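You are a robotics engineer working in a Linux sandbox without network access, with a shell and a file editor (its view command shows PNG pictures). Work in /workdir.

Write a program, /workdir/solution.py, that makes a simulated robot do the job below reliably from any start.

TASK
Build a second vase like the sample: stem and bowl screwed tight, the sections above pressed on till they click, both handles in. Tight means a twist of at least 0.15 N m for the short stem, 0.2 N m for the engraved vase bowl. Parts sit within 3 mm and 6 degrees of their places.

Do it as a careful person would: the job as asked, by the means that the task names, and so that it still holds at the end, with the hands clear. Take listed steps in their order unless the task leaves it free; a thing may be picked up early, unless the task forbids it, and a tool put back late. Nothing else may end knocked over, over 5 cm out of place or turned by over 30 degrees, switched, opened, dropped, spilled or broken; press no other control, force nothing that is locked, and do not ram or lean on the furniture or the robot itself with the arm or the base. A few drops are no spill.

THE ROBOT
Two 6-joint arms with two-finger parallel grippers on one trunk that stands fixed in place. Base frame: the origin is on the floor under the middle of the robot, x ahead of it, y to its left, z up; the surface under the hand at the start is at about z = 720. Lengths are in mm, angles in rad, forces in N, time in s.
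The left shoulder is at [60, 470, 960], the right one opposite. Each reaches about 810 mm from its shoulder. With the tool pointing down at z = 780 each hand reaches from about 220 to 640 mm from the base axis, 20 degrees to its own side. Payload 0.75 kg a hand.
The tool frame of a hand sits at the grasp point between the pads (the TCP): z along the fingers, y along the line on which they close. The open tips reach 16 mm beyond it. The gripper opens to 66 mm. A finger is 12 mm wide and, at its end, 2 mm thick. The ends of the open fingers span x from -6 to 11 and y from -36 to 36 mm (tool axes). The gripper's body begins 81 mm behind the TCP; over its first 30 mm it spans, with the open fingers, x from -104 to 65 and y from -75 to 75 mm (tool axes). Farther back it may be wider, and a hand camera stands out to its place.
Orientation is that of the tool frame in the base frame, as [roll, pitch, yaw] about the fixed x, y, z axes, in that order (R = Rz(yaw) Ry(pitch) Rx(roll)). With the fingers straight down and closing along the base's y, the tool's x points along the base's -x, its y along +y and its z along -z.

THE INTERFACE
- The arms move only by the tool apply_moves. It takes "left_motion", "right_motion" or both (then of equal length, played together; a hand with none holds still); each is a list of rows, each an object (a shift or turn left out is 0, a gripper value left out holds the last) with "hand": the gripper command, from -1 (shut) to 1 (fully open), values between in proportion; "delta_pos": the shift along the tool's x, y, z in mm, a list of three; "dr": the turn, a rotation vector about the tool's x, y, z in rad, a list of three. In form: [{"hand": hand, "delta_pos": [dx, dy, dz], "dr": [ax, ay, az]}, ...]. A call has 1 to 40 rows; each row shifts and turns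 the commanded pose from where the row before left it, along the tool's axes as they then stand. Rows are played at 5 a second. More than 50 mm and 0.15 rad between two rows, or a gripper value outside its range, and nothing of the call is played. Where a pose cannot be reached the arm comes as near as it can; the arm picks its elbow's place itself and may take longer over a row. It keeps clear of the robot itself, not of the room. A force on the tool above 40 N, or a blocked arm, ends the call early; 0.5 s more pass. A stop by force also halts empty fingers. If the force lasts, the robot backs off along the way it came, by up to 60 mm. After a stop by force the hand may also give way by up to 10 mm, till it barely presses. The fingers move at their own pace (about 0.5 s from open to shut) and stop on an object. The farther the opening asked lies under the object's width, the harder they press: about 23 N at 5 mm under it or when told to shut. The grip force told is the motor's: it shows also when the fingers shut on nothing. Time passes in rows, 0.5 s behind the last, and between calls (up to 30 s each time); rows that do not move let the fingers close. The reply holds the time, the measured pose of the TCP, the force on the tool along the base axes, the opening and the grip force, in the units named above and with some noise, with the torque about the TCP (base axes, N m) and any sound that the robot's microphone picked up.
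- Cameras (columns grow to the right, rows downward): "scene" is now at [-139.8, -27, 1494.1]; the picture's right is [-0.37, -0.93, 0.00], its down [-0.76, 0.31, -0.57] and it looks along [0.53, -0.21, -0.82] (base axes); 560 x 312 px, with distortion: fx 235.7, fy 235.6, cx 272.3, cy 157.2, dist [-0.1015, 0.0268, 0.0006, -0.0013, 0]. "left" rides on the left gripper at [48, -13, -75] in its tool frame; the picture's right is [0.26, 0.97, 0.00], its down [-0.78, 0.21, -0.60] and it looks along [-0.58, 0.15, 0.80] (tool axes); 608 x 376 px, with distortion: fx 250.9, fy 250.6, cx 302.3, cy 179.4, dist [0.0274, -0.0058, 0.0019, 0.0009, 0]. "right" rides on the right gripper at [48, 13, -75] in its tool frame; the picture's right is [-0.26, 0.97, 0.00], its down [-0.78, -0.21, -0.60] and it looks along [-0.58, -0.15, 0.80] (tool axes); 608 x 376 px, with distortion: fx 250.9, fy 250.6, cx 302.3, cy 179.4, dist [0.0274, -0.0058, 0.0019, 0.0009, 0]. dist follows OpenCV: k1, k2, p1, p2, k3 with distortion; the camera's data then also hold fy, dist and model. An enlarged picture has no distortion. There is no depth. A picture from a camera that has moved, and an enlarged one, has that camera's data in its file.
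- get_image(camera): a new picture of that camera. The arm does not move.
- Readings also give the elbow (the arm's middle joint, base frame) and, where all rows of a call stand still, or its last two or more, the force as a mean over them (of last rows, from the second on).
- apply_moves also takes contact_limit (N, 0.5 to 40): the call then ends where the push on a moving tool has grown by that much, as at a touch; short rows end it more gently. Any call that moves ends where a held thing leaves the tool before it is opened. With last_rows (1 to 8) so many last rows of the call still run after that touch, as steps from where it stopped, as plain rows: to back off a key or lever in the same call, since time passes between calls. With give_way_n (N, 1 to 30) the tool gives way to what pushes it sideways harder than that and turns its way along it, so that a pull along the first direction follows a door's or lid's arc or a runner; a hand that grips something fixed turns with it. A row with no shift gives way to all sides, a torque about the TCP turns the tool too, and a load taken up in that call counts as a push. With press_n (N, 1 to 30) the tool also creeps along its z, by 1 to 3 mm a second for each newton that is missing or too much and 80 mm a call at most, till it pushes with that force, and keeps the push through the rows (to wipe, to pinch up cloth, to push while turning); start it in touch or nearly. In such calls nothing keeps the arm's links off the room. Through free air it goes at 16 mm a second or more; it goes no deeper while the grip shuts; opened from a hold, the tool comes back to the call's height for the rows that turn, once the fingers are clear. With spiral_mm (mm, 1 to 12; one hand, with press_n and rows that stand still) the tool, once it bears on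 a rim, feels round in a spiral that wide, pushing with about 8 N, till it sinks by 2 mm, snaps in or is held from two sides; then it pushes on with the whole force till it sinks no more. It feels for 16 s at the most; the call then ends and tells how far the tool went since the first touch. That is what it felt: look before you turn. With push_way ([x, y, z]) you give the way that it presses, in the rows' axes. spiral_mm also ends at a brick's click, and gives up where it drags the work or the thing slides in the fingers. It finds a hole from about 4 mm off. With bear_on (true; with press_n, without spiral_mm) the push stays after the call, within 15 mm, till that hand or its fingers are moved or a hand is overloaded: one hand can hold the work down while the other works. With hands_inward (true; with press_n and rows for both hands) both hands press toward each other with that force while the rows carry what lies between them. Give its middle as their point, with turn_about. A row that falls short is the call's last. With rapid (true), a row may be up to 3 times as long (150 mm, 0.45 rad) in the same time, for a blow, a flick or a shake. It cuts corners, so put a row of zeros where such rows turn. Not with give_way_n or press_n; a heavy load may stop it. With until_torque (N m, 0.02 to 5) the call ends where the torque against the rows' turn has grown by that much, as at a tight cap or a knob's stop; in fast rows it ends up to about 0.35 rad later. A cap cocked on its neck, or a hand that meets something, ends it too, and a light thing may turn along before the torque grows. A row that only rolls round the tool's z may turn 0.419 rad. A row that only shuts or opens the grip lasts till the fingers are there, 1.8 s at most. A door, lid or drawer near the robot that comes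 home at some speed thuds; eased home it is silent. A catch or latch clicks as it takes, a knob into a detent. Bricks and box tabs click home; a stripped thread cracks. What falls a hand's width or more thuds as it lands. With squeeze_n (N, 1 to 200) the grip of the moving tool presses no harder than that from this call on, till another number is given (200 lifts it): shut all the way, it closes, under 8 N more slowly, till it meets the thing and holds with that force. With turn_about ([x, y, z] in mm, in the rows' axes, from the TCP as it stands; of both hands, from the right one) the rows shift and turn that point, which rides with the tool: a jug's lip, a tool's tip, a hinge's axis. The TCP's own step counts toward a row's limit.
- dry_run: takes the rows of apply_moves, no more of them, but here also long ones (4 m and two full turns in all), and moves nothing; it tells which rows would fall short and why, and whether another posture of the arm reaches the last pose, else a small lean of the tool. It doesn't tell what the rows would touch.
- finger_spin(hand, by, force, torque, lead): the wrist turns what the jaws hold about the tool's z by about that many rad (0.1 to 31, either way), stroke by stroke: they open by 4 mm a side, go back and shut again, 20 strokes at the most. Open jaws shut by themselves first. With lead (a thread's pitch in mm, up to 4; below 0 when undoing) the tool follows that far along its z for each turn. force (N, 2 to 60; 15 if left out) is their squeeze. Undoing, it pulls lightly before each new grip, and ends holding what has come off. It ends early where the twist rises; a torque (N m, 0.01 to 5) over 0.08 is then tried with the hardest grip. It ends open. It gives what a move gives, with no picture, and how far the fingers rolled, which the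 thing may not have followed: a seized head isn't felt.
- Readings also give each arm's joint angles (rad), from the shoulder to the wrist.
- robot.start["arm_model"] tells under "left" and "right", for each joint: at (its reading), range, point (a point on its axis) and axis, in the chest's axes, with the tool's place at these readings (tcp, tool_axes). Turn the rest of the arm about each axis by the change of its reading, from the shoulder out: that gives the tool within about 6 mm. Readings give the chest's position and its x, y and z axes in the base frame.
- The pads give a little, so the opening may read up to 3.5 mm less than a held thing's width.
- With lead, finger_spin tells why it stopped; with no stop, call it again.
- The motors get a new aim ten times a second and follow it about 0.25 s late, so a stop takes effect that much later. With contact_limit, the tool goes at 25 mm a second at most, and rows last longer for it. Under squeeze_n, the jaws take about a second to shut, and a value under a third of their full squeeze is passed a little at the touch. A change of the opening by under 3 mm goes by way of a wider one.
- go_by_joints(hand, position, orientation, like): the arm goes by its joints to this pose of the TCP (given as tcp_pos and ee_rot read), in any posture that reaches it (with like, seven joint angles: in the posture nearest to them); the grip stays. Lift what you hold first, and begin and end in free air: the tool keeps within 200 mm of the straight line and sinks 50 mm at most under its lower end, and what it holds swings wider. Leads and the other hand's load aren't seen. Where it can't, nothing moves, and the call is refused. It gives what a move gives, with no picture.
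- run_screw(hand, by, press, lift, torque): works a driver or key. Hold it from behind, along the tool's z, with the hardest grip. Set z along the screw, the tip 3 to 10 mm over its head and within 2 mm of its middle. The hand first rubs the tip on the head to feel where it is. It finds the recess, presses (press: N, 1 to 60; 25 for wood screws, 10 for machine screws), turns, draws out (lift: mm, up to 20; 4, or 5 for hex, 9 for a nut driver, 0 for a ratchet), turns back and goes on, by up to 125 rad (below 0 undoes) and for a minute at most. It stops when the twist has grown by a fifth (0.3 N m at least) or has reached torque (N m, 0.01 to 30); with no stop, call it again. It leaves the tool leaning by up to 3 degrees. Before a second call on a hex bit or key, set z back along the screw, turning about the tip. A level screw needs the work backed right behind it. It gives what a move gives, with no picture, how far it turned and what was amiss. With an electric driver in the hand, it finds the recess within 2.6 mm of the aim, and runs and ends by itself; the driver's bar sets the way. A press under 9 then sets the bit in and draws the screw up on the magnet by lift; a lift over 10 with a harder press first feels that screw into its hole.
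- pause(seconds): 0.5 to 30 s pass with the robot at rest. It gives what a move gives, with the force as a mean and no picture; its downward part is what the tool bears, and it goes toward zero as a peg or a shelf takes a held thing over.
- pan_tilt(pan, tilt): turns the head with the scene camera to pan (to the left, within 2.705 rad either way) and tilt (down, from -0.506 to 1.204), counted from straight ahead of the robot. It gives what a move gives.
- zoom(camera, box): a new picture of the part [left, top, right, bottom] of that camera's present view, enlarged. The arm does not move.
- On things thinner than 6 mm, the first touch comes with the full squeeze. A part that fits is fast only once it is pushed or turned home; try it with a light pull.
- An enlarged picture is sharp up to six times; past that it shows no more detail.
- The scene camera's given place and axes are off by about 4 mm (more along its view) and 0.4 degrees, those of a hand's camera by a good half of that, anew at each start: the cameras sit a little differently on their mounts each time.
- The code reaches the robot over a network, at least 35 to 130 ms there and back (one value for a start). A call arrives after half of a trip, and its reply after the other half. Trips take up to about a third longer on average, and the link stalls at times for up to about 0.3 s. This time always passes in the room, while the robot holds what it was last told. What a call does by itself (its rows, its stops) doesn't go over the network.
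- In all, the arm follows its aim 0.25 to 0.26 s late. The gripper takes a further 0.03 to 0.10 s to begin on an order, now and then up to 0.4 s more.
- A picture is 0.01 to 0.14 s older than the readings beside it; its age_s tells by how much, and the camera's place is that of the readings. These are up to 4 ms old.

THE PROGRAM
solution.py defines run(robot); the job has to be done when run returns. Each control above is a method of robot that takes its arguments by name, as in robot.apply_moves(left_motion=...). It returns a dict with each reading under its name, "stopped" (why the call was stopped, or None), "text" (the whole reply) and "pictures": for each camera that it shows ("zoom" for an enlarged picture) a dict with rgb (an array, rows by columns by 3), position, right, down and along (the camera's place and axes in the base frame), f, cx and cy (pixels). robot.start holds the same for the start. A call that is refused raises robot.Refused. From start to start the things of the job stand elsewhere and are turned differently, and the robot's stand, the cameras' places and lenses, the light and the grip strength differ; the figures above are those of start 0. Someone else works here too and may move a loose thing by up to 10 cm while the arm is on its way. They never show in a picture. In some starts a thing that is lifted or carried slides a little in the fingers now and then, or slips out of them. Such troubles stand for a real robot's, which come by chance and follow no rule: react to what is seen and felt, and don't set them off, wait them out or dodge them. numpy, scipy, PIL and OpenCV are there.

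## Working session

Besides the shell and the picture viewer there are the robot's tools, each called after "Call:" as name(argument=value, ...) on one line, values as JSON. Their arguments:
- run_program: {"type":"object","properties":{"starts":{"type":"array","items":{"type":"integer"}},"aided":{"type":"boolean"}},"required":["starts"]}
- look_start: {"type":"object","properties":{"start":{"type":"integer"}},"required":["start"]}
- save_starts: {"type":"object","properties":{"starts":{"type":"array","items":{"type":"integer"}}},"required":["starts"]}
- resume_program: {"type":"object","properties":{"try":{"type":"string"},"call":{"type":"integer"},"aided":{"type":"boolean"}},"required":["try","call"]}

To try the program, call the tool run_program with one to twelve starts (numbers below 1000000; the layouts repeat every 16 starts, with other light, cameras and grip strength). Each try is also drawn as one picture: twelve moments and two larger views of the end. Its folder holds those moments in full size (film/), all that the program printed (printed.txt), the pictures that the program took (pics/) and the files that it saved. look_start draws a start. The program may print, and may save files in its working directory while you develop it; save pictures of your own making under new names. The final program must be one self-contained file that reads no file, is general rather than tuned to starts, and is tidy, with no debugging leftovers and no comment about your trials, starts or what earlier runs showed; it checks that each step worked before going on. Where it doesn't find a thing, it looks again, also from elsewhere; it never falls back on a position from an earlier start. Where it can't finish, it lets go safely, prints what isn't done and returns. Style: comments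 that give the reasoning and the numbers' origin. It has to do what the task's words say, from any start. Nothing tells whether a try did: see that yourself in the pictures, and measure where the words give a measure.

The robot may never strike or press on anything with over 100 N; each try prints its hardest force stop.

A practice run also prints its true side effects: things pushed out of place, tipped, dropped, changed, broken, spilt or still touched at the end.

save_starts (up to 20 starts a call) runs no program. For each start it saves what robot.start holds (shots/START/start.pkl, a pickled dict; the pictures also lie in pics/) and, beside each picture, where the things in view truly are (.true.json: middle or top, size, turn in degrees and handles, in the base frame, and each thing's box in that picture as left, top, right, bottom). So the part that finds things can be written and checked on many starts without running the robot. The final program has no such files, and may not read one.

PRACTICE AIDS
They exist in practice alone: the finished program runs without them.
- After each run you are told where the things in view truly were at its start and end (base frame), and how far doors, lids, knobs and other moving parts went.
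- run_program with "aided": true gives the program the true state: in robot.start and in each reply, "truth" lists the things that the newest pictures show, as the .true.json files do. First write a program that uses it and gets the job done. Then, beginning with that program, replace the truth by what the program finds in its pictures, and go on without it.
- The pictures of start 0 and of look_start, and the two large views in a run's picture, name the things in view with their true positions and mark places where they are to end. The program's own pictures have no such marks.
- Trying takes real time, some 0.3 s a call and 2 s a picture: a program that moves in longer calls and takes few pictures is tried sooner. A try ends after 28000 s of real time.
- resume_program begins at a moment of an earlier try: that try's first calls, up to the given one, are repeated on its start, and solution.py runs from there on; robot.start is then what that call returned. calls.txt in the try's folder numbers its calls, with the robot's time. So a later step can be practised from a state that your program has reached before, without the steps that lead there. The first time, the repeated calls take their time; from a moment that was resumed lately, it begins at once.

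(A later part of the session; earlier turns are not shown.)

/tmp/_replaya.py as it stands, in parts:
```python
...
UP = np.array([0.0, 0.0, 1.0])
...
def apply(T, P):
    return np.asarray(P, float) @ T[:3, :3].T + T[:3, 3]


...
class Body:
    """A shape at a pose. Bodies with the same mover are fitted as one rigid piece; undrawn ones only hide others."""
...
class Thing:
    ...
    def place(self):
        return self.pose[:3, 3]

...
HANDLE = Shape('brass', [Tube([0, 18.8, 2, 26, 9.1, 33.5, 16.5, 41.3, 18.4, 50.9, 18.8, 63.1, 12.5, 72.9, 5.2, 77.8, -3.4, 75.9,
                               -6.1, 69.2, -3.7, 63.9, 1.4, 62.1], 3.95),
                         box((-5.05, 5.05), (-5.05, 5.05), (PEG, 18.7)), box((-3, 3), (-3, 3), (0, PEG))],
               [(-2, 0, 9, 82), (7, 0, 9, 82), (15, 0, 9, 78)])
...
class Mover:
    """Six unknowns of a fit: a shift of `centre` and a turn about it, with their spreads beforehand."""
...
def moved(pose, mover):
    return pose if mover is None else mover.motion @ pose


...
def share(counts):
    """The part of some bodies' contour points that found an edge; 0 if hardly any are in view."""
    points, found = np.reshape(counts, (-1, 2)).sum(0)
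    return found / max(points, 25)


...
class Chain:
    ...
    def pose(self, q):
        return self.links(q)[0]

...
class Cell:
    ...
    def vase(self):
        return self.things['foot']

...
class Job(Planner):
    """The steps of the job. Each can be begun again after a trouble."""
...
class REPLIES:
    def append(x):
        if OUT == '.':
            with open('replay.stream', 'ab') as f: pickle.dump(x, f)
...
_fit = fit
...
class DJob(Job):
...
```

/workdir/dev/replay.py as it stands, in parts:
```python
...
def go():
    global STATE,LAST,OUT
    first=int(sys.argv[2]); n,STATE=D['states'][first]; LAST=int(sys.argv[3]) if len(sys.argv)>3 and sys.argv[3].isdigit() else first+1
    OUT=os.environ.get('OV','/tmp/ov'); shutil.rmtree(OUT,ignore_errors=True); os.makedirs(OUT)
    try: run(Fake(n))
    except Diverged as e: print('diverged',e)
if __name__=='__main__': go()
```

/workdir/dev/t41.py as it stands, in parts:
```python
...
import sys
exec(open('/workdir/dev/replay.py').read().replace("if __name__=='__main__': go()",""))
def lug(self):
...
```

View /workdir/pics/m.png

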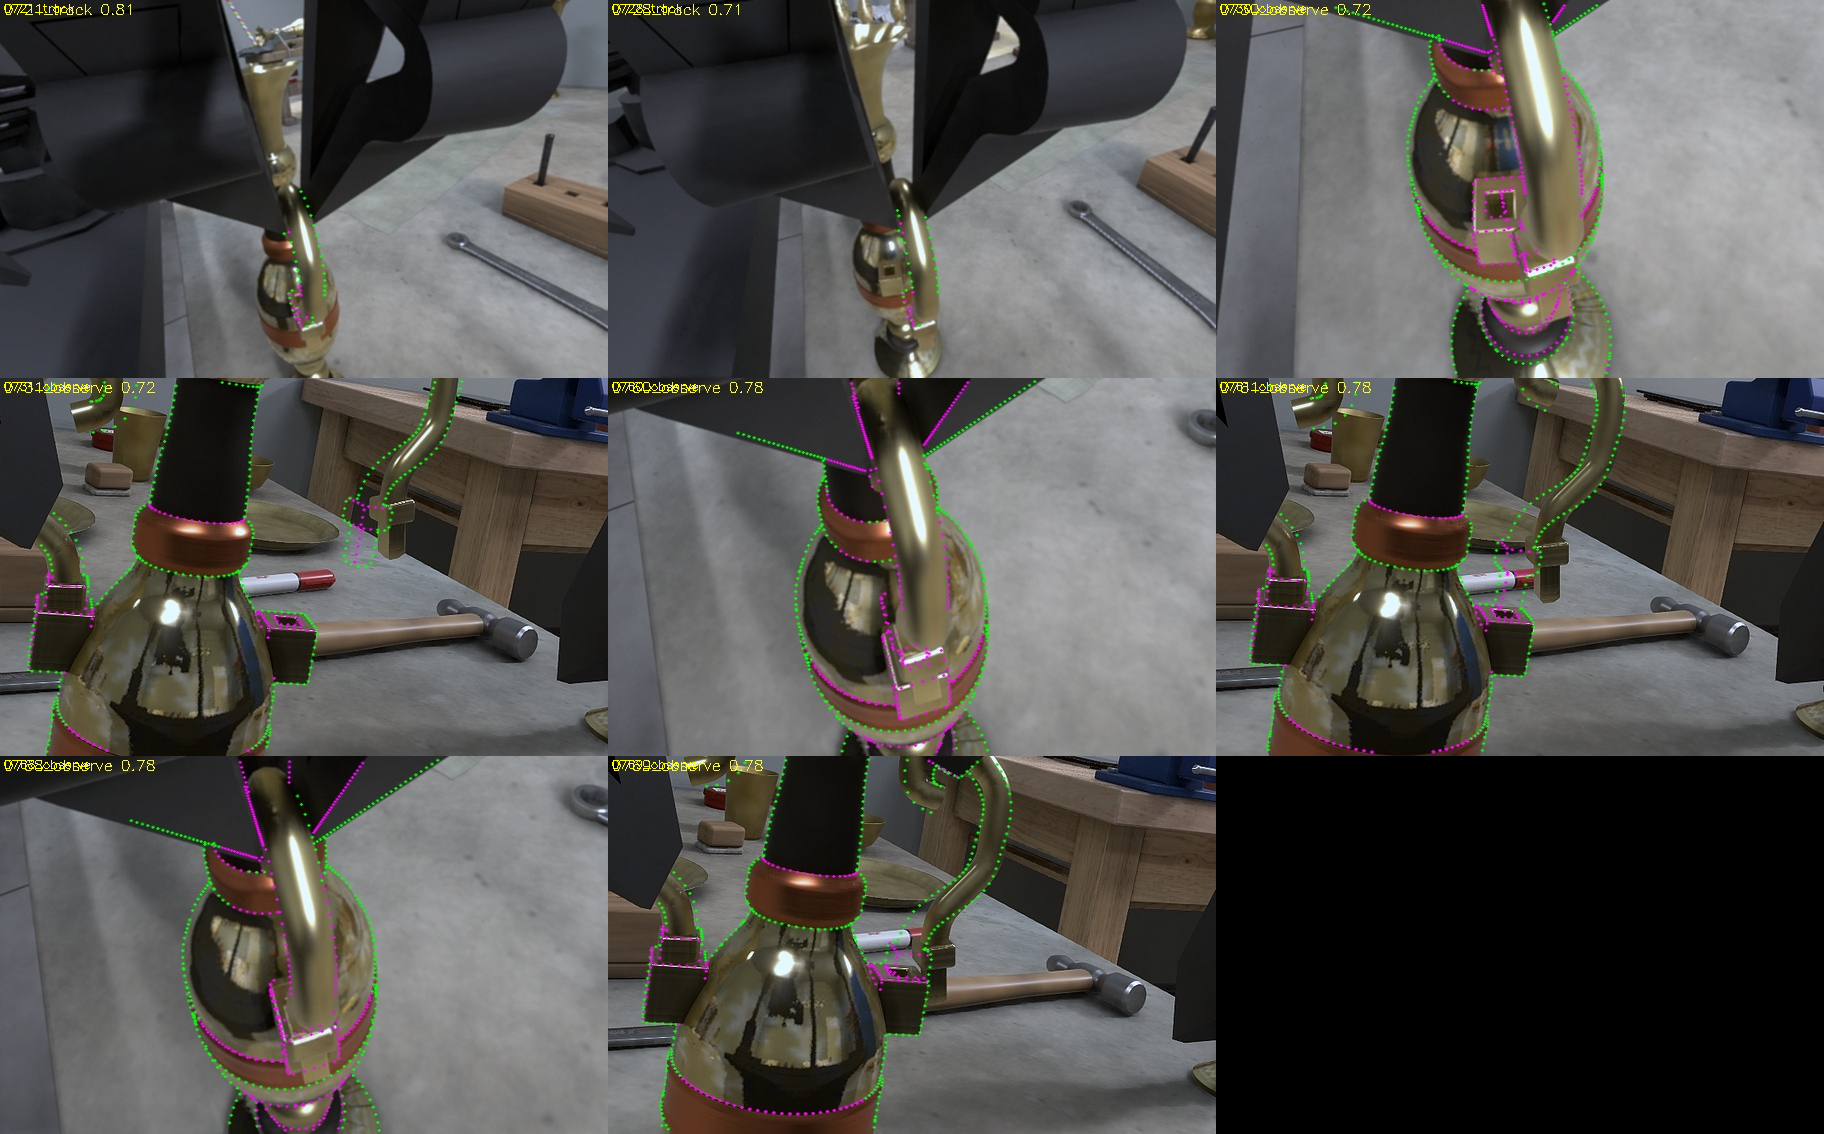

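```bash
cd /workdir; sed -n 1,250p src/d_vision.py
```

```text
# ---------------------------------------------------------------- pictures

def likeness(rgb, colour, grey):
    """How much white-balanced colours look like a material, from 0 to 1. `grey` is the table's brightness."""
    r, g, b = rgb[..., 0], rgb[..., 1], rgb[..., 2]
    light = (r + g + b) / 3
    yellow, red = (g - b) / (light + 12), (r - g) / (light + 12)
    if colour == 'brass':
        return np.clip((yellow - 0.06) / 0.14, 0, 1) * np.clip(np.minimum((0.42 - red) / 0.2, (yellow - red + 0.02) / 0.1), 0, 1)
    if colour == 'copper':
        return np.clip((red - 0.15) / 0.2, 0, 1)
    if colour == 'wood':
        return np.clip((red - 0.06) / 0.1, 0, 1) * np.clip((0.6 - red) / 0.15, 0, 1)
    level = (light / grey - 1.05) / 0.2 if colour == 'white' else (0.62 - light / grey) / 0.3
    return np.clip(level, 0, 1) * np.clip((0.25 - np.maximum(yellow, red)) / 0.12, 0, 1)


class View:
    """A picture and its camera. The pose has x to the right, y down and z along the view."""

    def __init__(self, picture, pose=None, table=(128, 128, 128)):
        axes = np.transpose([picture['right'], picture['down'], picture['along']])
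        self.pose = frame(picture['position'], Rotation.from_matrix(axes).as_matrix()) if pose is None else pose
        self.focal = vec(picture['f'], picture.get('fy', picture['f']))
        self.middle = vec(picture['cx'], picture['cy'])
        self.dist = picture.get('dist')
        self.grey = float(np.mean(table))       # the grey table, as this camera shows it, sets the white balance
        self.rgb = np.float32(picture['rgb']) * np.float32(self.grey / np.array(table))
        self.size = vec(*self.rgb.shape[1::-1])
        self.fingers = []                       # of the camera's own hand, as bodies in the camera's frame
        self.cache = {}

    @property
    def screens(self):
        """The parts of the robot that hide things in this picture."""
        return [Body(PLATE, np.eye(4))] + [Body(body.shape, self.pose @ body.pose) for body in self.fingers]

    @property
    def eye(self):
        return self.pose[:3, 3]

    def depth(self, P):
        return (np.asarray(P) - self.eye) @ self.pose[:3, 2]

    def project(self, P):
        local = (np.asarray(P) - self.eye) @ self.pose[:3, :3]
        xy = local[..., :2] / np.maximum(local[..., 2:], 1.0)
        if self.dist is not None:
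            k1, k2, p1, p2, k3 = self.dist
            x, y = xy[..., 0], xy[..., 1]
            r2 = np.minimum(x * x + y * y, 2.5)
            gain = 1 + r2 * (k1 + r2 * (k2 + r2 * k3))
            xy = np.stack([x * gain + 2 * p1 * x * y + p2 * (r2 + 2 * x * x),
                           y * gain + p1 * (r2 + 2 * y * y) + 2 * p2 * x * y], -1)
        return xy * self.focal + self.middle

    def ground(self, uv, z):
        """The point at height z that a pixel shows."""
        xy = (uv - self.middle) / self.focal
        if self.dist is not None:
            xy = cv2.undistortPoints(xy.reshape(1, 1, 2), np.eye(3), np.array(self.dist, float)).ravel()
        ray = self.pose[:3, :3] @ vec(*xy, 1)
        return self.eye + ray * (z - self.eye[2]) / min(ray[2], -0.05)

    def shows(self, P, border=0.0):
        uv = self.project(P)
        return (self.depth(P) > 15) & (uv > border).all(-1) & (uv < self.size - 1 - border).all(-1)

    def scale(self, P):
        """Pixels per millimetre at P."""
        return self.focal[0] / max(float(self.depth(P)), 20.0)

    def blurred(self, sigma):
        sigma = round(1.25 ** round(math.log(sigma, 1.25)), 2)
        if sigma not in self.cache:
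            self.cache[sigma] = cv2.GaussianBlur(self.rgb, (0, 0), sigma)
        return self.cache[sigma]

    def like(self, colour, shrink=1):
        if (colour, shrink) not in self.cache:
            small = cv2.resize(self.rgb, None, fx=1 / shrink, fy=1 / shrink, interpolation=cv2.INTER_AREA)
            self.cache[colour, shrink] = cv2.GaussianBlur(likeness(small, colour, self.grey), (0, 0), 0.8)
        return self.cache[colour, shrink]


def sample(image, uv):
    uv = np.float32(uv)
    return cv2.remap(image, uv[..., 0], uv[..., 1], cv2.INTER_LINEAR, borderMode=cv2.BORDER_REPLICATE)


def spread(shift, turn):
    """The covariance of independent shifts (mm) and turns (rad)."""
    return np.diag(np.maximum(np.r_[np.broadcast_to(shift, 3), np.broadcast_to(turn, 3)], 1e-5) ** 2.0)


class Mover:
    """Six unknowns of a fit: a shift of `centre` and a turn about it, with their spreads beforehand."""

    def __init__(self, centre, shift, turn):
        self.centre, self.cov = np.array(centre, float), spread(shift, turn)
        self.weight, self.x, self.motion = np.linalg.inv(self.cov), np.zeros(6), np.eye(4)

    def advance(self, step):
        self.x = np.r_[self.x[:3] + step[:3], rotvec(rot(step[3:]) @ rot(self.x[3:]))]
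        self.motion = twist(self.x, self.centre)


def moved(pose, mover):
    return pose if mover is None else mover.motion @ pose


def hidden(P, eye, bodies):
    """Which of the points P some body hides from the eye."""
    result = np.zeros(len(P), bool)
    if len(P) == 0 or len(bodies) == 0:
        return result
    poses = np.array([moved(body.pose, body.mover) for body in bodies])
    centres = np.einsum('nij,nj->ni', poses[:, :3, :3], [body.shape.middle for body in bodies]) + poses[:, :3, 3] - eye
    rays = unit(P - eye)
    reach = np.array([body.shape.bound for body in bodies])
    crossed = (np.sum(centres ** 2, axis=1) - (rays @ centres.T) ** 2 < reach ** 2).any(0)
    for k in np.flatnonzero(crossed):
        back = inverse(poses[k])
        start, end = apply(back, P), apply(back, eye)
        ray, length = unit(end - start), np.linalg.norm(end - start, axis=1)
        for solid in bodies[k].shape.solids:
            along = np.sum((solid.centre - start) * ray, axis=1)
            half = solid.bound ** 2 - np.sum((solid.centre - start) ** 2, axis=1) + along ** 2
            near, far = np.maximum(along - np.sqrt(np.abs(half)), 0.3), np.minimum(along + np.sqrt(np.abs(half)), length)
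            i = np.flatnonzero((half > 0) & (far > near) & ~result)
            if len(i):
                t = near[i, None] + (far - near)[i, None] * np.linspace(0, 1, 40) ** 1.3
                result[i] = solid.inside(start[i, None] + ray[i, None] * t[..., None]).any(1)
    return result


class Outline:
    """The visible contour points of a body in a view, with their normals in the picture."""

    def __init__(self, view, body, scene, pixels=6.0, screened=True):
        pose, scene = moved(body.pose, body.mover), scene + view.screens * screened
        self.scale = view.scale(pose[:3, 3])
        self.spacing = max(pixels / self.scale, 1.0)
        eye = apply(inverse(pose), view.eye)
        P, along, out, rim = merged([s.contour(eye, self.spacing) for s in body.shape.solids])
        P, along, out = apply(pose, P), along @ pose[:3, :3].T, out @ pose[:3, :3].T
        keep = view.shows(P, 3) & (np.linalg.norm(np.cross(along, unit(view.eye - P)), axis=1) > 0.2)
        keep[keep] = ~hidden(P[keep] + 0.45 * out[keep], view.eye, scene)
        self.P, along, out, self.rim = P[keep], along[keep], out[keep], rim[keep]
        self.uv = view.project(self.P)
        self.tangent = unit(view.project(self.P + 0.1 * along) - self.uv)
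        normal = self.tangent[:, ::-1] * [1, -1]
        flip = np.sum(normal * (view.project(self.P + 0.1 * out) - self.uv), axis=1) < 0
        self.normal = np.where(flip[:, None], -normal, normal)
        # Where the outline runs across something of the same colour, the colour tells nothing.
        free = np.flatnonzero(self.rim)
        beyond = self.P[free] + out[free] + 150 * unit(self.P[free] + out[free] - view.eye)
        self.rim[free] = ~hidden(beyond, view.eye, [b for b in scene if b.shape.colour == body.shape.colour])
        self.colour = body.shape.colour

    def edges(self, view, reach):
        """For each point the offsets (pixels along the normal) and weights of the best edges within reach."""
        step = max(reach / 14, 0.5)
        wide = max(step, 0.8)
        lag = int(round(wide / step))
        offsets = np.arange(-17 - lag, 18 + lag) * step
        line = self.uv[:, None] + self.normal[:, None] * offsets[:, None]
        rgb = np.mean([sample(view.blurred(0.7 * wide), line + self.tangent[:, None] * t) for t in (-2, 0, 2)], axis=0)
        change = rgb[:, 2 * lag:] - rgb[:, :-2 * lag]
        light = change.mean(-1)
        strength = np.sqrt(light ** 2 + 2 * np.sum((change - light[..., None]) ** 2, -1))
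        offsets, rgb = offsets[lag:-lag], rgb[:, lag:-lag]
        a, b, c = strength[:, 2:-4], strength[:, 3:-3], strength[:, 4:-2]
        place = offsets[3:-3] + step * np.clip(0.5 * (a - c) / np.minimum(a - 2 * b + c, -1e-6), -0.5, 0.5)
        contrast = (b / (rgb[:, 3:-3].mean(-1) + 25)) ** 2
        weight = np.where((b >= a) & (b > c), contrast / (contrast + 0.08 ** 2), 0)
        like = likeness(rgb, self.colour, view.grey)
        inner, outer = like[:, :-6], like[:, 6:]
        weight *= np.where(self.rim[:, None], 0.15 + 0.25 * inner + 0.6 * np.clip(inner - outer, 0, 1), 0.4)
        best = np.argsort(-weight, axis=1)[:, :5]
        return np.take_along_axis(place, best, 1), np.take_along_axis(weight, best, 1)

    def slopes(self, view, mover):
        """How far each point moves along its normal, in pixels, per unknown of the mover."""
        gradient = np.stack([np.sum((view.project(self.P + d) - self.uv) * self.normal, 1) for d in 0.1 * np.eye(3)], 1) / 0.1
        return np.c_[gradient, np.cross(self.P - mover.centre - mover.x[:3], gradient)]


def fit(views, bodies, reaches):
    """Moves the movers of bodies and cameras till the bodies' contours lie on the pictures' edges.

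    views: (view, mover or None). reaches: how far (mm) edges are sought in each round.
    Returns for each body its number of contour points, and how many of them found an edge.
    """
    movers = list(dict.fromkeys(m for m in [b.mover for b in bodies] + [m for _, m in views] if m is not None))
    slot = {m: slice(6 * i, 6 * i + 6) for i, m in enumerate(movers)}
    prior = block_diag(*[m.weight for m in movers])
    poses, counts = [view.pose for view, _ in views], np.zeros((len(bodies), 2))
    for reach in reaches:
        terms = []
        for view, camera in views:
            for k, body in enumerate(bodies):
                outline = Outline(view, body, bodies) if body.drawn else None
                if outline is None or len(outline.P) == 0:
                    continue
                pixels = max(reach * outline.scale, 2.5)
                J = np.zeros((len(outline.P), len(prior)))
                for mover, sign in ((body.mover, 1), (camera, -1)):
                    if mover is not None:
                        J[:, slot[mover]] += sign * outline.slopes(view, mover)
                ones = np.ones(len(J))
                # The shapes are good to about 0.12 mm; points closer than 3 mm err together.
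                terms.append((J, *outline.edges(view, pixels), ones * pixels,
                              ones * math.hypot(0.35, 0.12 * outline.scale), ones * min(outline.spacing / 3, 1), ones * k))
        if not terms:
            return 0 * counts
        J, place, weight, pixels, noise, share, owner = merged(terms)
        before, step = np.concatenate([m.x for m in movers]), np.zeros(len(prior))
        for narrowing in (0.6, 0.45, 0.35, 0.25, 0.2, 0.15, 0.15):
            sigma = np.maximum(pixels * narrowing, 1.3 * noise)
            pull = weight * np.exp(-0.5 * ((place - (J @ step)[:, None]) / sigma[:, None]) ** 2)
            total = pull.sum(1)
            trust = share * total / (total + 0.1) / np.maximum(0.5 * sigma, noise) ** 2
            aim = (pull * place).sum(1) / np.maximum(total, 1e-9)
            normal = J.T @ (J * trust[:, None]) + prior
            step = np.linalg.solve(normal, J.T @ (trust * aim) - prior @ before)
        cov = np.linalg.inv(normal)
        for m in movers:
            m.advance(step[slot[m]])
            m.cov = cov[slot[m], slot[m]]
        for (view, camera), pose in zip(views, poses):
            view.pose = moved(pose, camera)
        found = (weight * (np.abs(place - (J @ step)[:, None]) < 2 * noise[:, None] + 0.3)).max(1) > 0.12
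        counts = np.c_[np.bincount(owner.astype(int), minlength=len(bodies)), np.bincount(owner.astype(int), found, len(bodies))]
    return counts


def share(counts):
    """The part of some bodies' contour points that found an edge; 0 if hardly any are in view."""
    points, found = np.reshape(counts, (-1, 2)).sum(0)
    return found / max(points, 25)


def best_shift(view, bodies, scene, reach):
    """The shift in the picture, up to `reach` pixels, that best puts the bodies' colours inside their outlines.

    Returns the shift and a score, which is near 1 where the colour ends all along the outline.
    """
```

```bash
cd /workdir; sed -n 1,125p src/g_plan.py; grep -n 'class Thing' -A75 src/*.py | cut -d- -f3- | head -90
```

```text
# ---------------------------------------------------------------- choosing grasps and places

# Where the pads meet each part: height on the part, distance behind the fingertips, the gap they then
# read and the opening to come with. They hold the widest ring, the foot by its stud, a handle by its top.
Grip = collections.namedtuple('Grip', 'height depth gap opening')
GRIPS = {'foot': Grip(32, 6, 7.0, 36), 'bead': Grip(5.5, 2, 35.3, 56), 'stem': Grip(15, 4.5, 26.7, 50),
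         'bowl': Grip(45, 5, 56.6, OPEN), 'band': Grip(8, 4, 58.0, OPEN), 'shoulder': Grip(7, 3.5, 57.4, OPEN),
         'collar': Grip(7.5, 3.5, 30.7, 52), 'neck': Grip(14, 4, 22.9, 46), 'knop': Grip(12, 5, 28.8, 52),
         'mouth': Grip(44, 7, 52.1, OPEN), 'handle': Grip(77.5, 6.5, 7.3, 32), 'block': Grip(16, 6, 49.0, OPEN)}
# A fallen part is held at the same ring, or else by its base, below the lugs, by the tube, by the bow; with less room to spare.
FALLEN_GRIPS = {name: grip._replace(depth=3.5, opening=min(grip.gap + 18, OPEN)) for name, grip in (
    GRIPS | {'bowl': Grip(3.5, 0, 24.8, 0), 'shoulder': Grip(3, 0, 57.4, 0), 'neck': Grip(9, 0, 23.4, 0),
             'mouth': Grip(8, 0, 19.5, 0)}).items()}
Grasp = collections.namedtuple('Grasp', 'cost arm grip tool balls')     # tool: its pose in the part's frame
NO_GRASP = Grasp(math.inf, None, None, None, None)
AWKWARD = 2.5       # the cost from which another way is looked for


def pinch(name, towards, lean):
    """The tool's pose in a part's frame when the middles of the pads meet it. The fingers close level."""
    grip = GRIPS[name]
    return facing([6 if name == 'handle' else 0, 0, grip.height], towards, lean) @ frame([-PAD, 0, grip.depth - TIP])


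def holds(name):
    """The costs and the poses of all ways to hold a part from its top."""
    if name == 'handle':    # leaning so that the hand will clear the vase's mouth
        ways = [(cost, math.pi, lean) for cost, lean in ((1.0, 0.45), (0, 0.55), (0.15, 0.65), (0.7, 0.8))]
    else:
        free = {'shoulder': 0.55, 'block': 0.1}.get(name, math.pi)      # off the lugs; flat on the block's sides
        ways = [(2 * abs(lean) + 0.3 * (lean < 0), towards, lean) for towards in np.arange(36) * math.pi / 18
                if abs(wrap(towards, math.pi)) < free for lean in (0, 0.15, 0.3, 0.45, 0.6, 0.72, -0.2, -0.4, -0.6)]
    ways = [(cost + 1.5 * bool(x), shifted(pinch(name, *way), [x, 0, 0]))       # the block may be held near an end
            for cost, *way in ways for x in ((0, -34, 34) if name == 'block' else (0,))]
    return np.array([cost for cost, _ in ways]), np.array([tool for _, tool in ways])


def fallen_holds(name, pose):
    """The same for a part that has fallen over: from above, with the fingers closing across its axis or the handle's bow."""
    grip, bow = FALLEN_GRIPS[name], HANDLE.solids[0]
    spines = zip(bow.path[5:37:5], bow.along[5:37:5]) if name == 'handle' else [(UP * grip.height, UP)]     # short of its curl
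    costs, tools, level = [], [], pose[2, 3] + PARTS[name].lowest(pose[:3, :3])
    for P, along in spines:
        headings = heading(pose[:3, :3] @ along) + np.arange(0, 6, math.pi / 6 if pose[2, 2] < -0.95 else math.pi)
        for towards, lean, roll in itertools.product(headings, np.arange(-4, 5) * 0.2, (0, 0.2, -0.2, 0.4, -0.4)):
            T = frame(apply(pose, P), rot(roll * vec(math.cos(towards), math.sin(towards), 0))) @ facing([0, 0, 0], towards, lean)
            # How far the corners of the open fingertips, which are 10 mm wide, would have to come up to clear the table.
            lift = max(level + 0.5 - T[2] @ vec(0, 0, grip.depth, 1) + np.abs(T[2, :2]) @ vec(5, grip.opening / 2), 0)
            tool = inverse(pose) @ shifted(T, UP * lift) @ frame([-PAD, 0, grip.depth - TIP])
            # Its top stays free for the other hand; the foot's stud is hidden from below.
            if -0.35 < tool[2, 2] < (0.3 if name == 'foot' else 1.1) and (roll == 0 or lift == 0 and pose[2, 2] > -0.95):
                costs.append(2 * abs(lean) + lift / 3)
                tools.append(tool)
    return np.array(costs), np.array(tools)


def approach(name, pose, tools):
    """The tool's poses, on a new axis before the last two: at its grips on a part, over the part, and back for a look."""
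    height = PARTS[name].height - GRIPS[name].height + GRIPS[name].depth + 5
    over = shifted(pose @ tools, UP * (height if (pose[..., 2, 2] > 0.99).all() else 40))
    return np.stack([pose @ tools, over, over @ frame([0, 0, -78 if name == 'block' else -32])], -3)


def all_round(T, count=24, cost=0.0):
    return [(cost, T @ frame(R=rot(UP * 2 * math.pi * k / count))) for k in range(count)]


def crowding(room):
    """The cost of coming close to something. The balls are 3 to 8 mm bigger than the hand."""
    return np.where(room > 1, np.maximum(14 - room, 0) / 5, math.inf)


def strain(arm, gap, poses, posts):
    """The costs of series of tool poses (close to things, elbow or wrist nearly straight, wrist turned far), and their postures."""
    q = arm.postures(poses)
    able = np.isfinite(q).all((1, 2))
    costs = np.full(len(q), math.inf)
    if able.any():
        costs[able] = crowding(arm.room(q[able], posts, gap, low=True).min(1)) \
            + 3 * np.maximum([0.8, 0.6] - q[able][..., [2, 4]].min(1), 0).sum(1) + np.abs(q[able, 0]) @ vec(0, 0, 0, 0.5, 0, 0.15)
    return costs, q


class Planner(Cell):
    """Chooses the arm, the grasp and the place for each move."""

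    def grasps(self, name, pose, posts):
        """The ways in which either arm can take a part at a pose, the easiest first. Only the right one draws handles."""
        fallen = pose[2, 2] < 0.85
        grip, (prices, tools) = (FALLEN_GRIPS[name], fallen_holds(name, pose)) if fallen else (GRIPS[name], holds(name))
        prices, found = prices + 5 * np.abs(tools[:, :3, 1] @ pose[2, :3]), []      # the fingers had better close level
        for arm in [self.right] if name == 'handle' and not fallen else self.arms.values():
            costs, q = strain(arm, grip.opening, approach(name, pose, tools), posts)
            costs += prices + self.whim * self.random.random(len(costs))
            able = costs < math.inf
            if able.any():
                found += [Grasp(cost, arm, grip, tool, balls)
                          for cost, tool, balls in zip(costs[able], tools[able], arm.balls(q[able], grip.opening))]
        return sorted(found, key=lambda grasp: grasp.cost)

    def best_goal(self, name, arm, tool, goals):
        """Of the goals (cost, pose of the part), the easiest one to reach with a grasp: its cost and pose."""
        if not goals:
            return math.inf, None
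        tools = np.array([goal for _, goal in goals]) @ tool
        posts = self.posts(name, 'foot') if goals[0][1][2, 3] > TABLE + 10 else self.posts(name)
        costs, _ = strain(arm, GRIPS[name].opening, np.stack([tools, shifted(tools, UP * 45)], 1), posts)
        costs += [cost for cost, _ in goals] + self.whim * self.random.random(len(costs))
        return costs.min(), goals[costs.argmin()][1]

    def easiest(self, name, posts):
        """The cost of the easiest grasp on a part, as it stands among some posts."""
        return min((grasp.cost for grasp in self.grasps(name, self.things[name].pose, posts)), default=math.inf)

    def plan(self, name, grasps, goals):
        """The easiest of the grasps that also reaches one of the goals, with the cost of both."""
        best, tried = NO_GRASP, collections.Counter()
        for grasp in grasps:
            kind = grasp.arm, round(grasp.tool[2, 0], 2)        # grasps of the same lean reach much the same goals
            tried[kind] += 1
            if grasp.cost < best.cost and tried[kind] <= 2:
                cost = grasp.cost + self.best_goal(name, grasp.arm, grasp.tool, goals)[0]
                best = grasp._replace(cost=cost) if cost < best.cost else best
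src/b_shapes.py:180:class Thing:
    """Shapes that move as one: a list of (shape, its pose in the thing's frame), and the thing's pose."""

    def __init__(self, pieces, pose):
        self.pieces, self.pose = list(pieces), pose

    @property
    def shape(self):
        return self.pieces[0][0]

    @property
    def place(self):
        return self.pose[:3, 3]

    @property
    def middle(self):
        return apply(self.pose @ self.pieces[0][1], [0, 0, self.shape.height / 2])

    @property
    def tilted(self):
        return self.pose[2, 2] < 0.99

    @property
    def fallen(self):
        return self.pose[2, 2] < 0.85

    @property
    def perched(self):
        """Whether it stands on the vase instead of the table."""
        return not self.fallen and self.place[2] > TABLE + 18

    def stand(self, level):
        """Notes that it has been let go of, and stands upright at that level."""
        self.pose = frame([*self.place[:2], level], upright(self.pose, self.place)[:3, :3])

    def spin(self, angle):
        self.pose = self.pose @ frame(R=rot(UP * angle))

    def bodies(self, mover=None, drawn=True):
        return [Body(shape, self.pose @ place, mover, drawn) for shape, place in self.pieces]

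    def posts(self):
        """Upright cylinders (x, y, radius, z of the top) that cover it."""
        if self.fallen:
            return [(x, y, radius, z + radius) for x, y, z, radius in placed(self.shape.balls, self.pose)]
        return [(*apply(body.pose, [x, y, 0])[:2], radius, body.pose[2, 3] + top)
                for body in self.bodies() for x, y, radius, top in body.shape.pillars]
```

```bash
cd /workdir; export OMP_NUM_THREADS=1 OPENBLAS_NUM_THREADS=1; cat > dev/t47.py <<'E'
import sys
exec(open('/workdir/dev/replay.py').read().replace("if __name__=='__main__': go()",""))
_obs=DJob.observe
def obs(s,arm,joint,first=False):
    try: return _obs(s,arm,joint,first)
    finally:
        views,bodies=s.fitted
        if arm.held is not None and arm.held.shape is HANDLE:
            out=[]
            for v,_ in views:
                bs=[Body(b.shape,moved(b.pose,b.mover),Mover(b.pose[:3,3],0.01,0.0001),k==len(s.vase.pieces)+1) for k,b in enumerate(bodies)]
                c=_fit([(v,None)],bs,(0.5,)); out.append('%d:%.2f'%(c[:,0].sum(),share(c)))
            print(sys.argv[1][-2:],s.ncalls,'F'*first,*out,flush=True)
        elif first: print(sys.argv[1][-2:],s.ncalls,'grip',s.vase.place.round(1))
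        if arm.held is not None and first: print(sys.argv[1][-2:],'   vase',s.vase.place.round(1),'axis',apply(s.vase.pose,UP*160).round(1))
DJob.observe=obs
_lt=Job.leave_top
def lt(s,level):
    top=apply(s.vase.pose,UP*280); _lt(s,level); print(sys.argv[1][-2:],'   after turn',s.vase.place.round(1),'top',top.round(1))
Job.leave_top=lt
go()
E
(for r in 70 65 72 73 67; do OV=/tmp/ova timeout 100 python3 dev/t47.py 037_start$r 14 | grep -v 'END\|stopped'; done > /tmp/ra.txt 2>&1 &) ; for r in 64 66 68 69 71 75; do OV=/tmp/ovb timeout 100 python3 dev/t47.py 037_start$r 14 | grep -v 'END\|stopped'; done; sleep 5; cat /tmp/ra.txt
```

```text
64 673 grip [391.8 131.8 724.2]
64    after turn [392.6 129.6 724.2] top [ 391.   133.  1005.4]
64 724 F 145:0.94 108:0.79
64    vase [391.2 129.  721.4] axis [392.  131.7 881.3]
64 734  139:0.94 114:0.85
64 742  122:0.95 100:0.82
66 617 grip [342.4  84.8 721.4]
66    after turn [343.9  90.1 721.4] top [ 342.7   88.1 1002.6]
66 650 F 145:0.82 107:0.90
66    vase [343.2  85.2 721. ] axis [344.6  87.7 880.9]
66 669  143:0.84 119:0.90
66 674  143:0.85 115:0.83
66 683  120:0.86 98:0.93
68 672 grip [377.  120.1 720. ]
68    after turn [375.2 115.1 720. ] top [ 375.3  118.7 1000.6]
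68 702 F 136:0.88 112:0.86
68    vase [375.  116.4 719.1] axis [375.9 117.7 879.1]
68 714  128:0.88 119:0.89
68 725  68:0.94 113:0.85
69 648 grip [302.   60.4 721.8]
69    after turn [304.8  57.1 721.8] top [ 302.9   60.  1003.8]
69 681 F 131:0.83 101:0.74
69    vase [303.2  59.6 718.6] axis [303.5  60.3 878.6]
69 692  131:0.82 105:0.90
69 704  131:0.77 99:0.93
69 713  73:0.88 87:0.91
71 633 grip [360.2  97.4 720.7]
71    after turn [361.5  97.5 720.7] top [ 362.1  100.6 1002.2]
71 666 F 148:0.86 105:0.87
71    vase [361.9  99.2 720. ] axis [363.4 100.9 879.9]
71 681  143:0.89 115:0.85
71 690  114:0.92 97:0.90
75 724 grip [340.2 120.9 719.3]
75    after turn [347.3 125.3 719.3] top [345.9 120.4 994.3]
75 744 grip [346.9 125.1 720.6]
75    after turn [346.4 125.5 720.6] top [ 346.6  123.2 1000. ]
75 778 F 141:0.84 107:0.84
75    vase [344.8 125.5 718.3] axis [345.6 126.4 878.3]
75 796  139:0.91 116:0.84
75 802  139:0.91 112:0.84
75 811  121:0.84 105:0.89
70 648 grip [296.1 107.8 724.3]
70    after turn [293.2 118.7 724.3] top [ 296.   109.4 1000.3]
70 668 grip [300.4 112.3 723. ]
668 add_handle (2,) Trouble: the pictures do not show the vase and its part where they should be
70 687 grip [291.5  99.  723.7]
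70    after turn [290.  101.6 723.7] top [ 292.6  104.9 1002.8]
70 724 F 137:0.53 116:0.52
70    vase [292.8 101.2 724.7] axis [292.8 101.2 884.7]
724 add_handle (2,) Trouble: the pictures do not show the vase and its part where they should be
70 731 F 109:0.79 105:0.35
70    vase [294.6 100.4 723. ] axis [292.9 102.9 883. ]
70 750  103:0.85 118:0.50
70 761  112:0.84 122:0.52
70 769  70:0.89 115:0.60
65 704 grip [378.7 124.6 721.4]
65    after turn [384.5 113.6 721.4] top [ 380.5  121.  1002.6]
65 738 F 137:0.84 101:0.92
65    vase [377.9 122.3 713.9] axis [377.6 121.9 873.9]
65 743  130:0.88 105:0.89
65 751  127:0.91 100:0.93
72 665 grip [338.  114.5 721.7]
72    after turn [345.7 108.3 721.7] top [ 340.5  112.8 1003.2]
72 698 F 146:0.90 101:0.85
72    vase [341.3 113.4 718.5] axis [341.7 114.5 878.5]
72 704  141:0.94 106:0.79
72 712  67:0.93 85:0.81
73 713 grip [357.1 128.2 719.2]
73    after turn [355.4 124.3 719.2] top [357.8 124.6 996.3]
73 744 F 148:0.80 101:0.84
73    vase [360.9 129.6 718.3] axis [361.2 130.  878.3]
73 758  142:0.82 115:0.82
73 773  143:0.80 113:0.84
73 781  68:0.76 105:0.74
67 663 grip [284.5  88.  721.4]
67    after turn [282.   90.3 721.4] top [ 284.    86.5 1000.1]
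67 681 grip [285.3  90.3 722.3]
67    after turn [284.5  93.1 722.3] top [ 286.4   91.2 1001.1]
67 713 F 133:0.90 99:0.81
67    vase [286.5  89.5 719.1] axis [287.4  90.5 879.1]
67 718  134:0.92 106:0.76
67 726  68:0.97 96:0.69
```

```bash
cd /workdir; awk '/STEP 12/{f=1} /STEP 13/{f=0} f' runs/037_start75/log.txt | grep -v 'confirm' | cut -c1-220 | head -40; ls runs/037_start74/pics | sed -n '40,60p'; ls runs/037_start74/film; grep -h 'lower' runs/037_start*/log.txt | awk '{print}' | wc -l
```

```text
 557 1084 STEP 12 put on the mouth real 1717
 557 1084   take mouth left lean -0.00 cost 0.1
 564 1104       settle 4 calls [ 0.42 -0.59 -0.07] [-0.   0.1  0.2] elbow 1.54
 567 1107       lower 13.1 [-0.55 -0.01 -0.05] F [-0.1 -0.7  1.5]
 568 1109       close gap 52.3 of 52.1 hold [ 2.68  0.09 52.8 ]
 571 1121       skim 58 load height 21 max 279 end 272
 574 1137    watch right True moved far 238 slope 0.15
 575 1137       regard 0.74 [ 0.11 -2.07  1.8 ] [3.6 0.  0.1]
 578 1139     observe first vase 493:0.83 top 235:0.77 fing 0.58 part 274:0.82 slid [-0.7 -1.   1.4] vase [ 2.6  2.6 -0.4] cam [7.2 2.7 4.5] rel [-2.7  -4.18] z 259.4 tilt 0.7
 581 1146       settle 3 calls [-0.26  0.12 -1.13] [-0.   0.2  0.1] elbow 1.23
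 583 1146     observe  vase 460:0.75 top 231:0.71 fing 0.60 part 290:0.88 slid [ 0.6  0.8 -1.2] vase [-0.1 -0.   1.5] cam [6.5 1.5 6.4] rel [0.37 0.76] z 253.0 tilt 0.9
 586 1151       settle 3 calls [-0.33  0.32 -1.77] [-0.   0.   0.1] elbow 1.23
 588 1151     observe  vase 468:0.77 top 241:0.75 fing 0.57 part 292:0.87 slid [-0.1 -0.1 -0. ] vase [-0.1  0.1  0.1] cam [6.6 2.1 6.2] rel [ 0.44 -0.63] z 253.8 tilt 0.1
 589 1153       settle 1 calls [ 0.21  0.02 -1.26] [ 0.1 -0.1  0.2] elbow 1.24
 591 1153     observe  vase 458:0.77 top 232:0.75 fing 0.59 part 295:0.88 slid [-0.  0.  0.] vase [-0.1  0.1 -0.1] cam [6.7 2.4 5.8] rel [-0.08 -0.18] z 253.4 tilt 0.2
 595 1161       stir 0.3 [-0.62  1.14 -0.05] F [ 1.  -1.5  1.2]
 596 1164       stir 0.6 [1.3  0.1  0.06] F [ 1.9 -2.3  3.1]
 597 1168       stir 1.0 [1.32 1.16 0.01] F [ 1.6 -0.7  0.4]
 598 1171       stir 1.5 [0.72 1.08 0.05] F [0.  1.1 0. ]
 598 1171       lower 8.9 [1.35 4.79 5.83] F [0.  1.1 0. ]
 598 1171  TROUBLE something is in the way of the left hand lower < lower < insert < add < logged
 598 1171  RECOVER
 599 1172       skim 7 load height 272 max 273 end 273
 600 1174    watch right True stays far 241 slope 0.14
 601 1174       regard 0.79 [ 0.21  0.37 -0.24] [-0.6  0.1 -0.1]
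 604 1176     observe first vase 483:0.83 top 246:0.77 fing 0.60 part 249:0.78 slid [-0.6  0.3  1.6] vase [ 0.4 -0.3 -1. ] cam [8.  3.2 4.8] rel [ 0.11 -0.27] z 262.7 tilt 0.4
 616 1195       settle 12 calls [-0.06 -0.12 -1.63] [ 0.1 -0.1  0.1] elbow 1.23
 618 1195     observe  vase 469:0.82 top 237:0.77 fing 0.61 part 290:0.81 slid [ 0.1 -0.1 -0.9] vase [-0.2  0.3  0.3] cam [7.5 2.5 5.1] rel [-0.01 -0.3 ] z 254.3 tilt 0.0
 624 1203       lower 9.8 [-0.2  -0.01  0.07] F [ 2.4 -3.8  1.9]
 625 1204 # apply_moves heard: snap
 625 1204       press 6 [ 0.56  0.24 -1.17] F [ 1.3 -0.6  5. ]
 626 1205       press 9 [ 0.04  0.19 -0.04] F [0.5 0.8 7.9]
 628 1205     observe  vase 390:0.79 top 144:0.69 fing 0.59 part 289:0.72 slid [-0.3 -1.9  0.1] vase [ 0.3 -0.3 -0.4] cam [6.2 0.9 5.3] rel [-0.79 -1.62] z 243.5 tilt 2.5
046_right.png
049_right.json
049_right.png
051_right.json
051_right.png
057_left.json
057_left.png
059_left.json
059_left.png
062_zoom.json
062_zoom.png
075_zoom.json
075_zoom.png
088_zoom.json
088_zoom.png
091_zoom.json
091_zoom.png
092_zoom.json
092_zoom.png
093_zoom.json
093_zoom.png
00_0s.png
01_38s.png
02_66s.png
03_97s.png
04_127s.png
05_183s.png
06_221s.png
07_280s.png
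08_341s.png
09_430s.png
10_517s.png
11_645s.png
398
```

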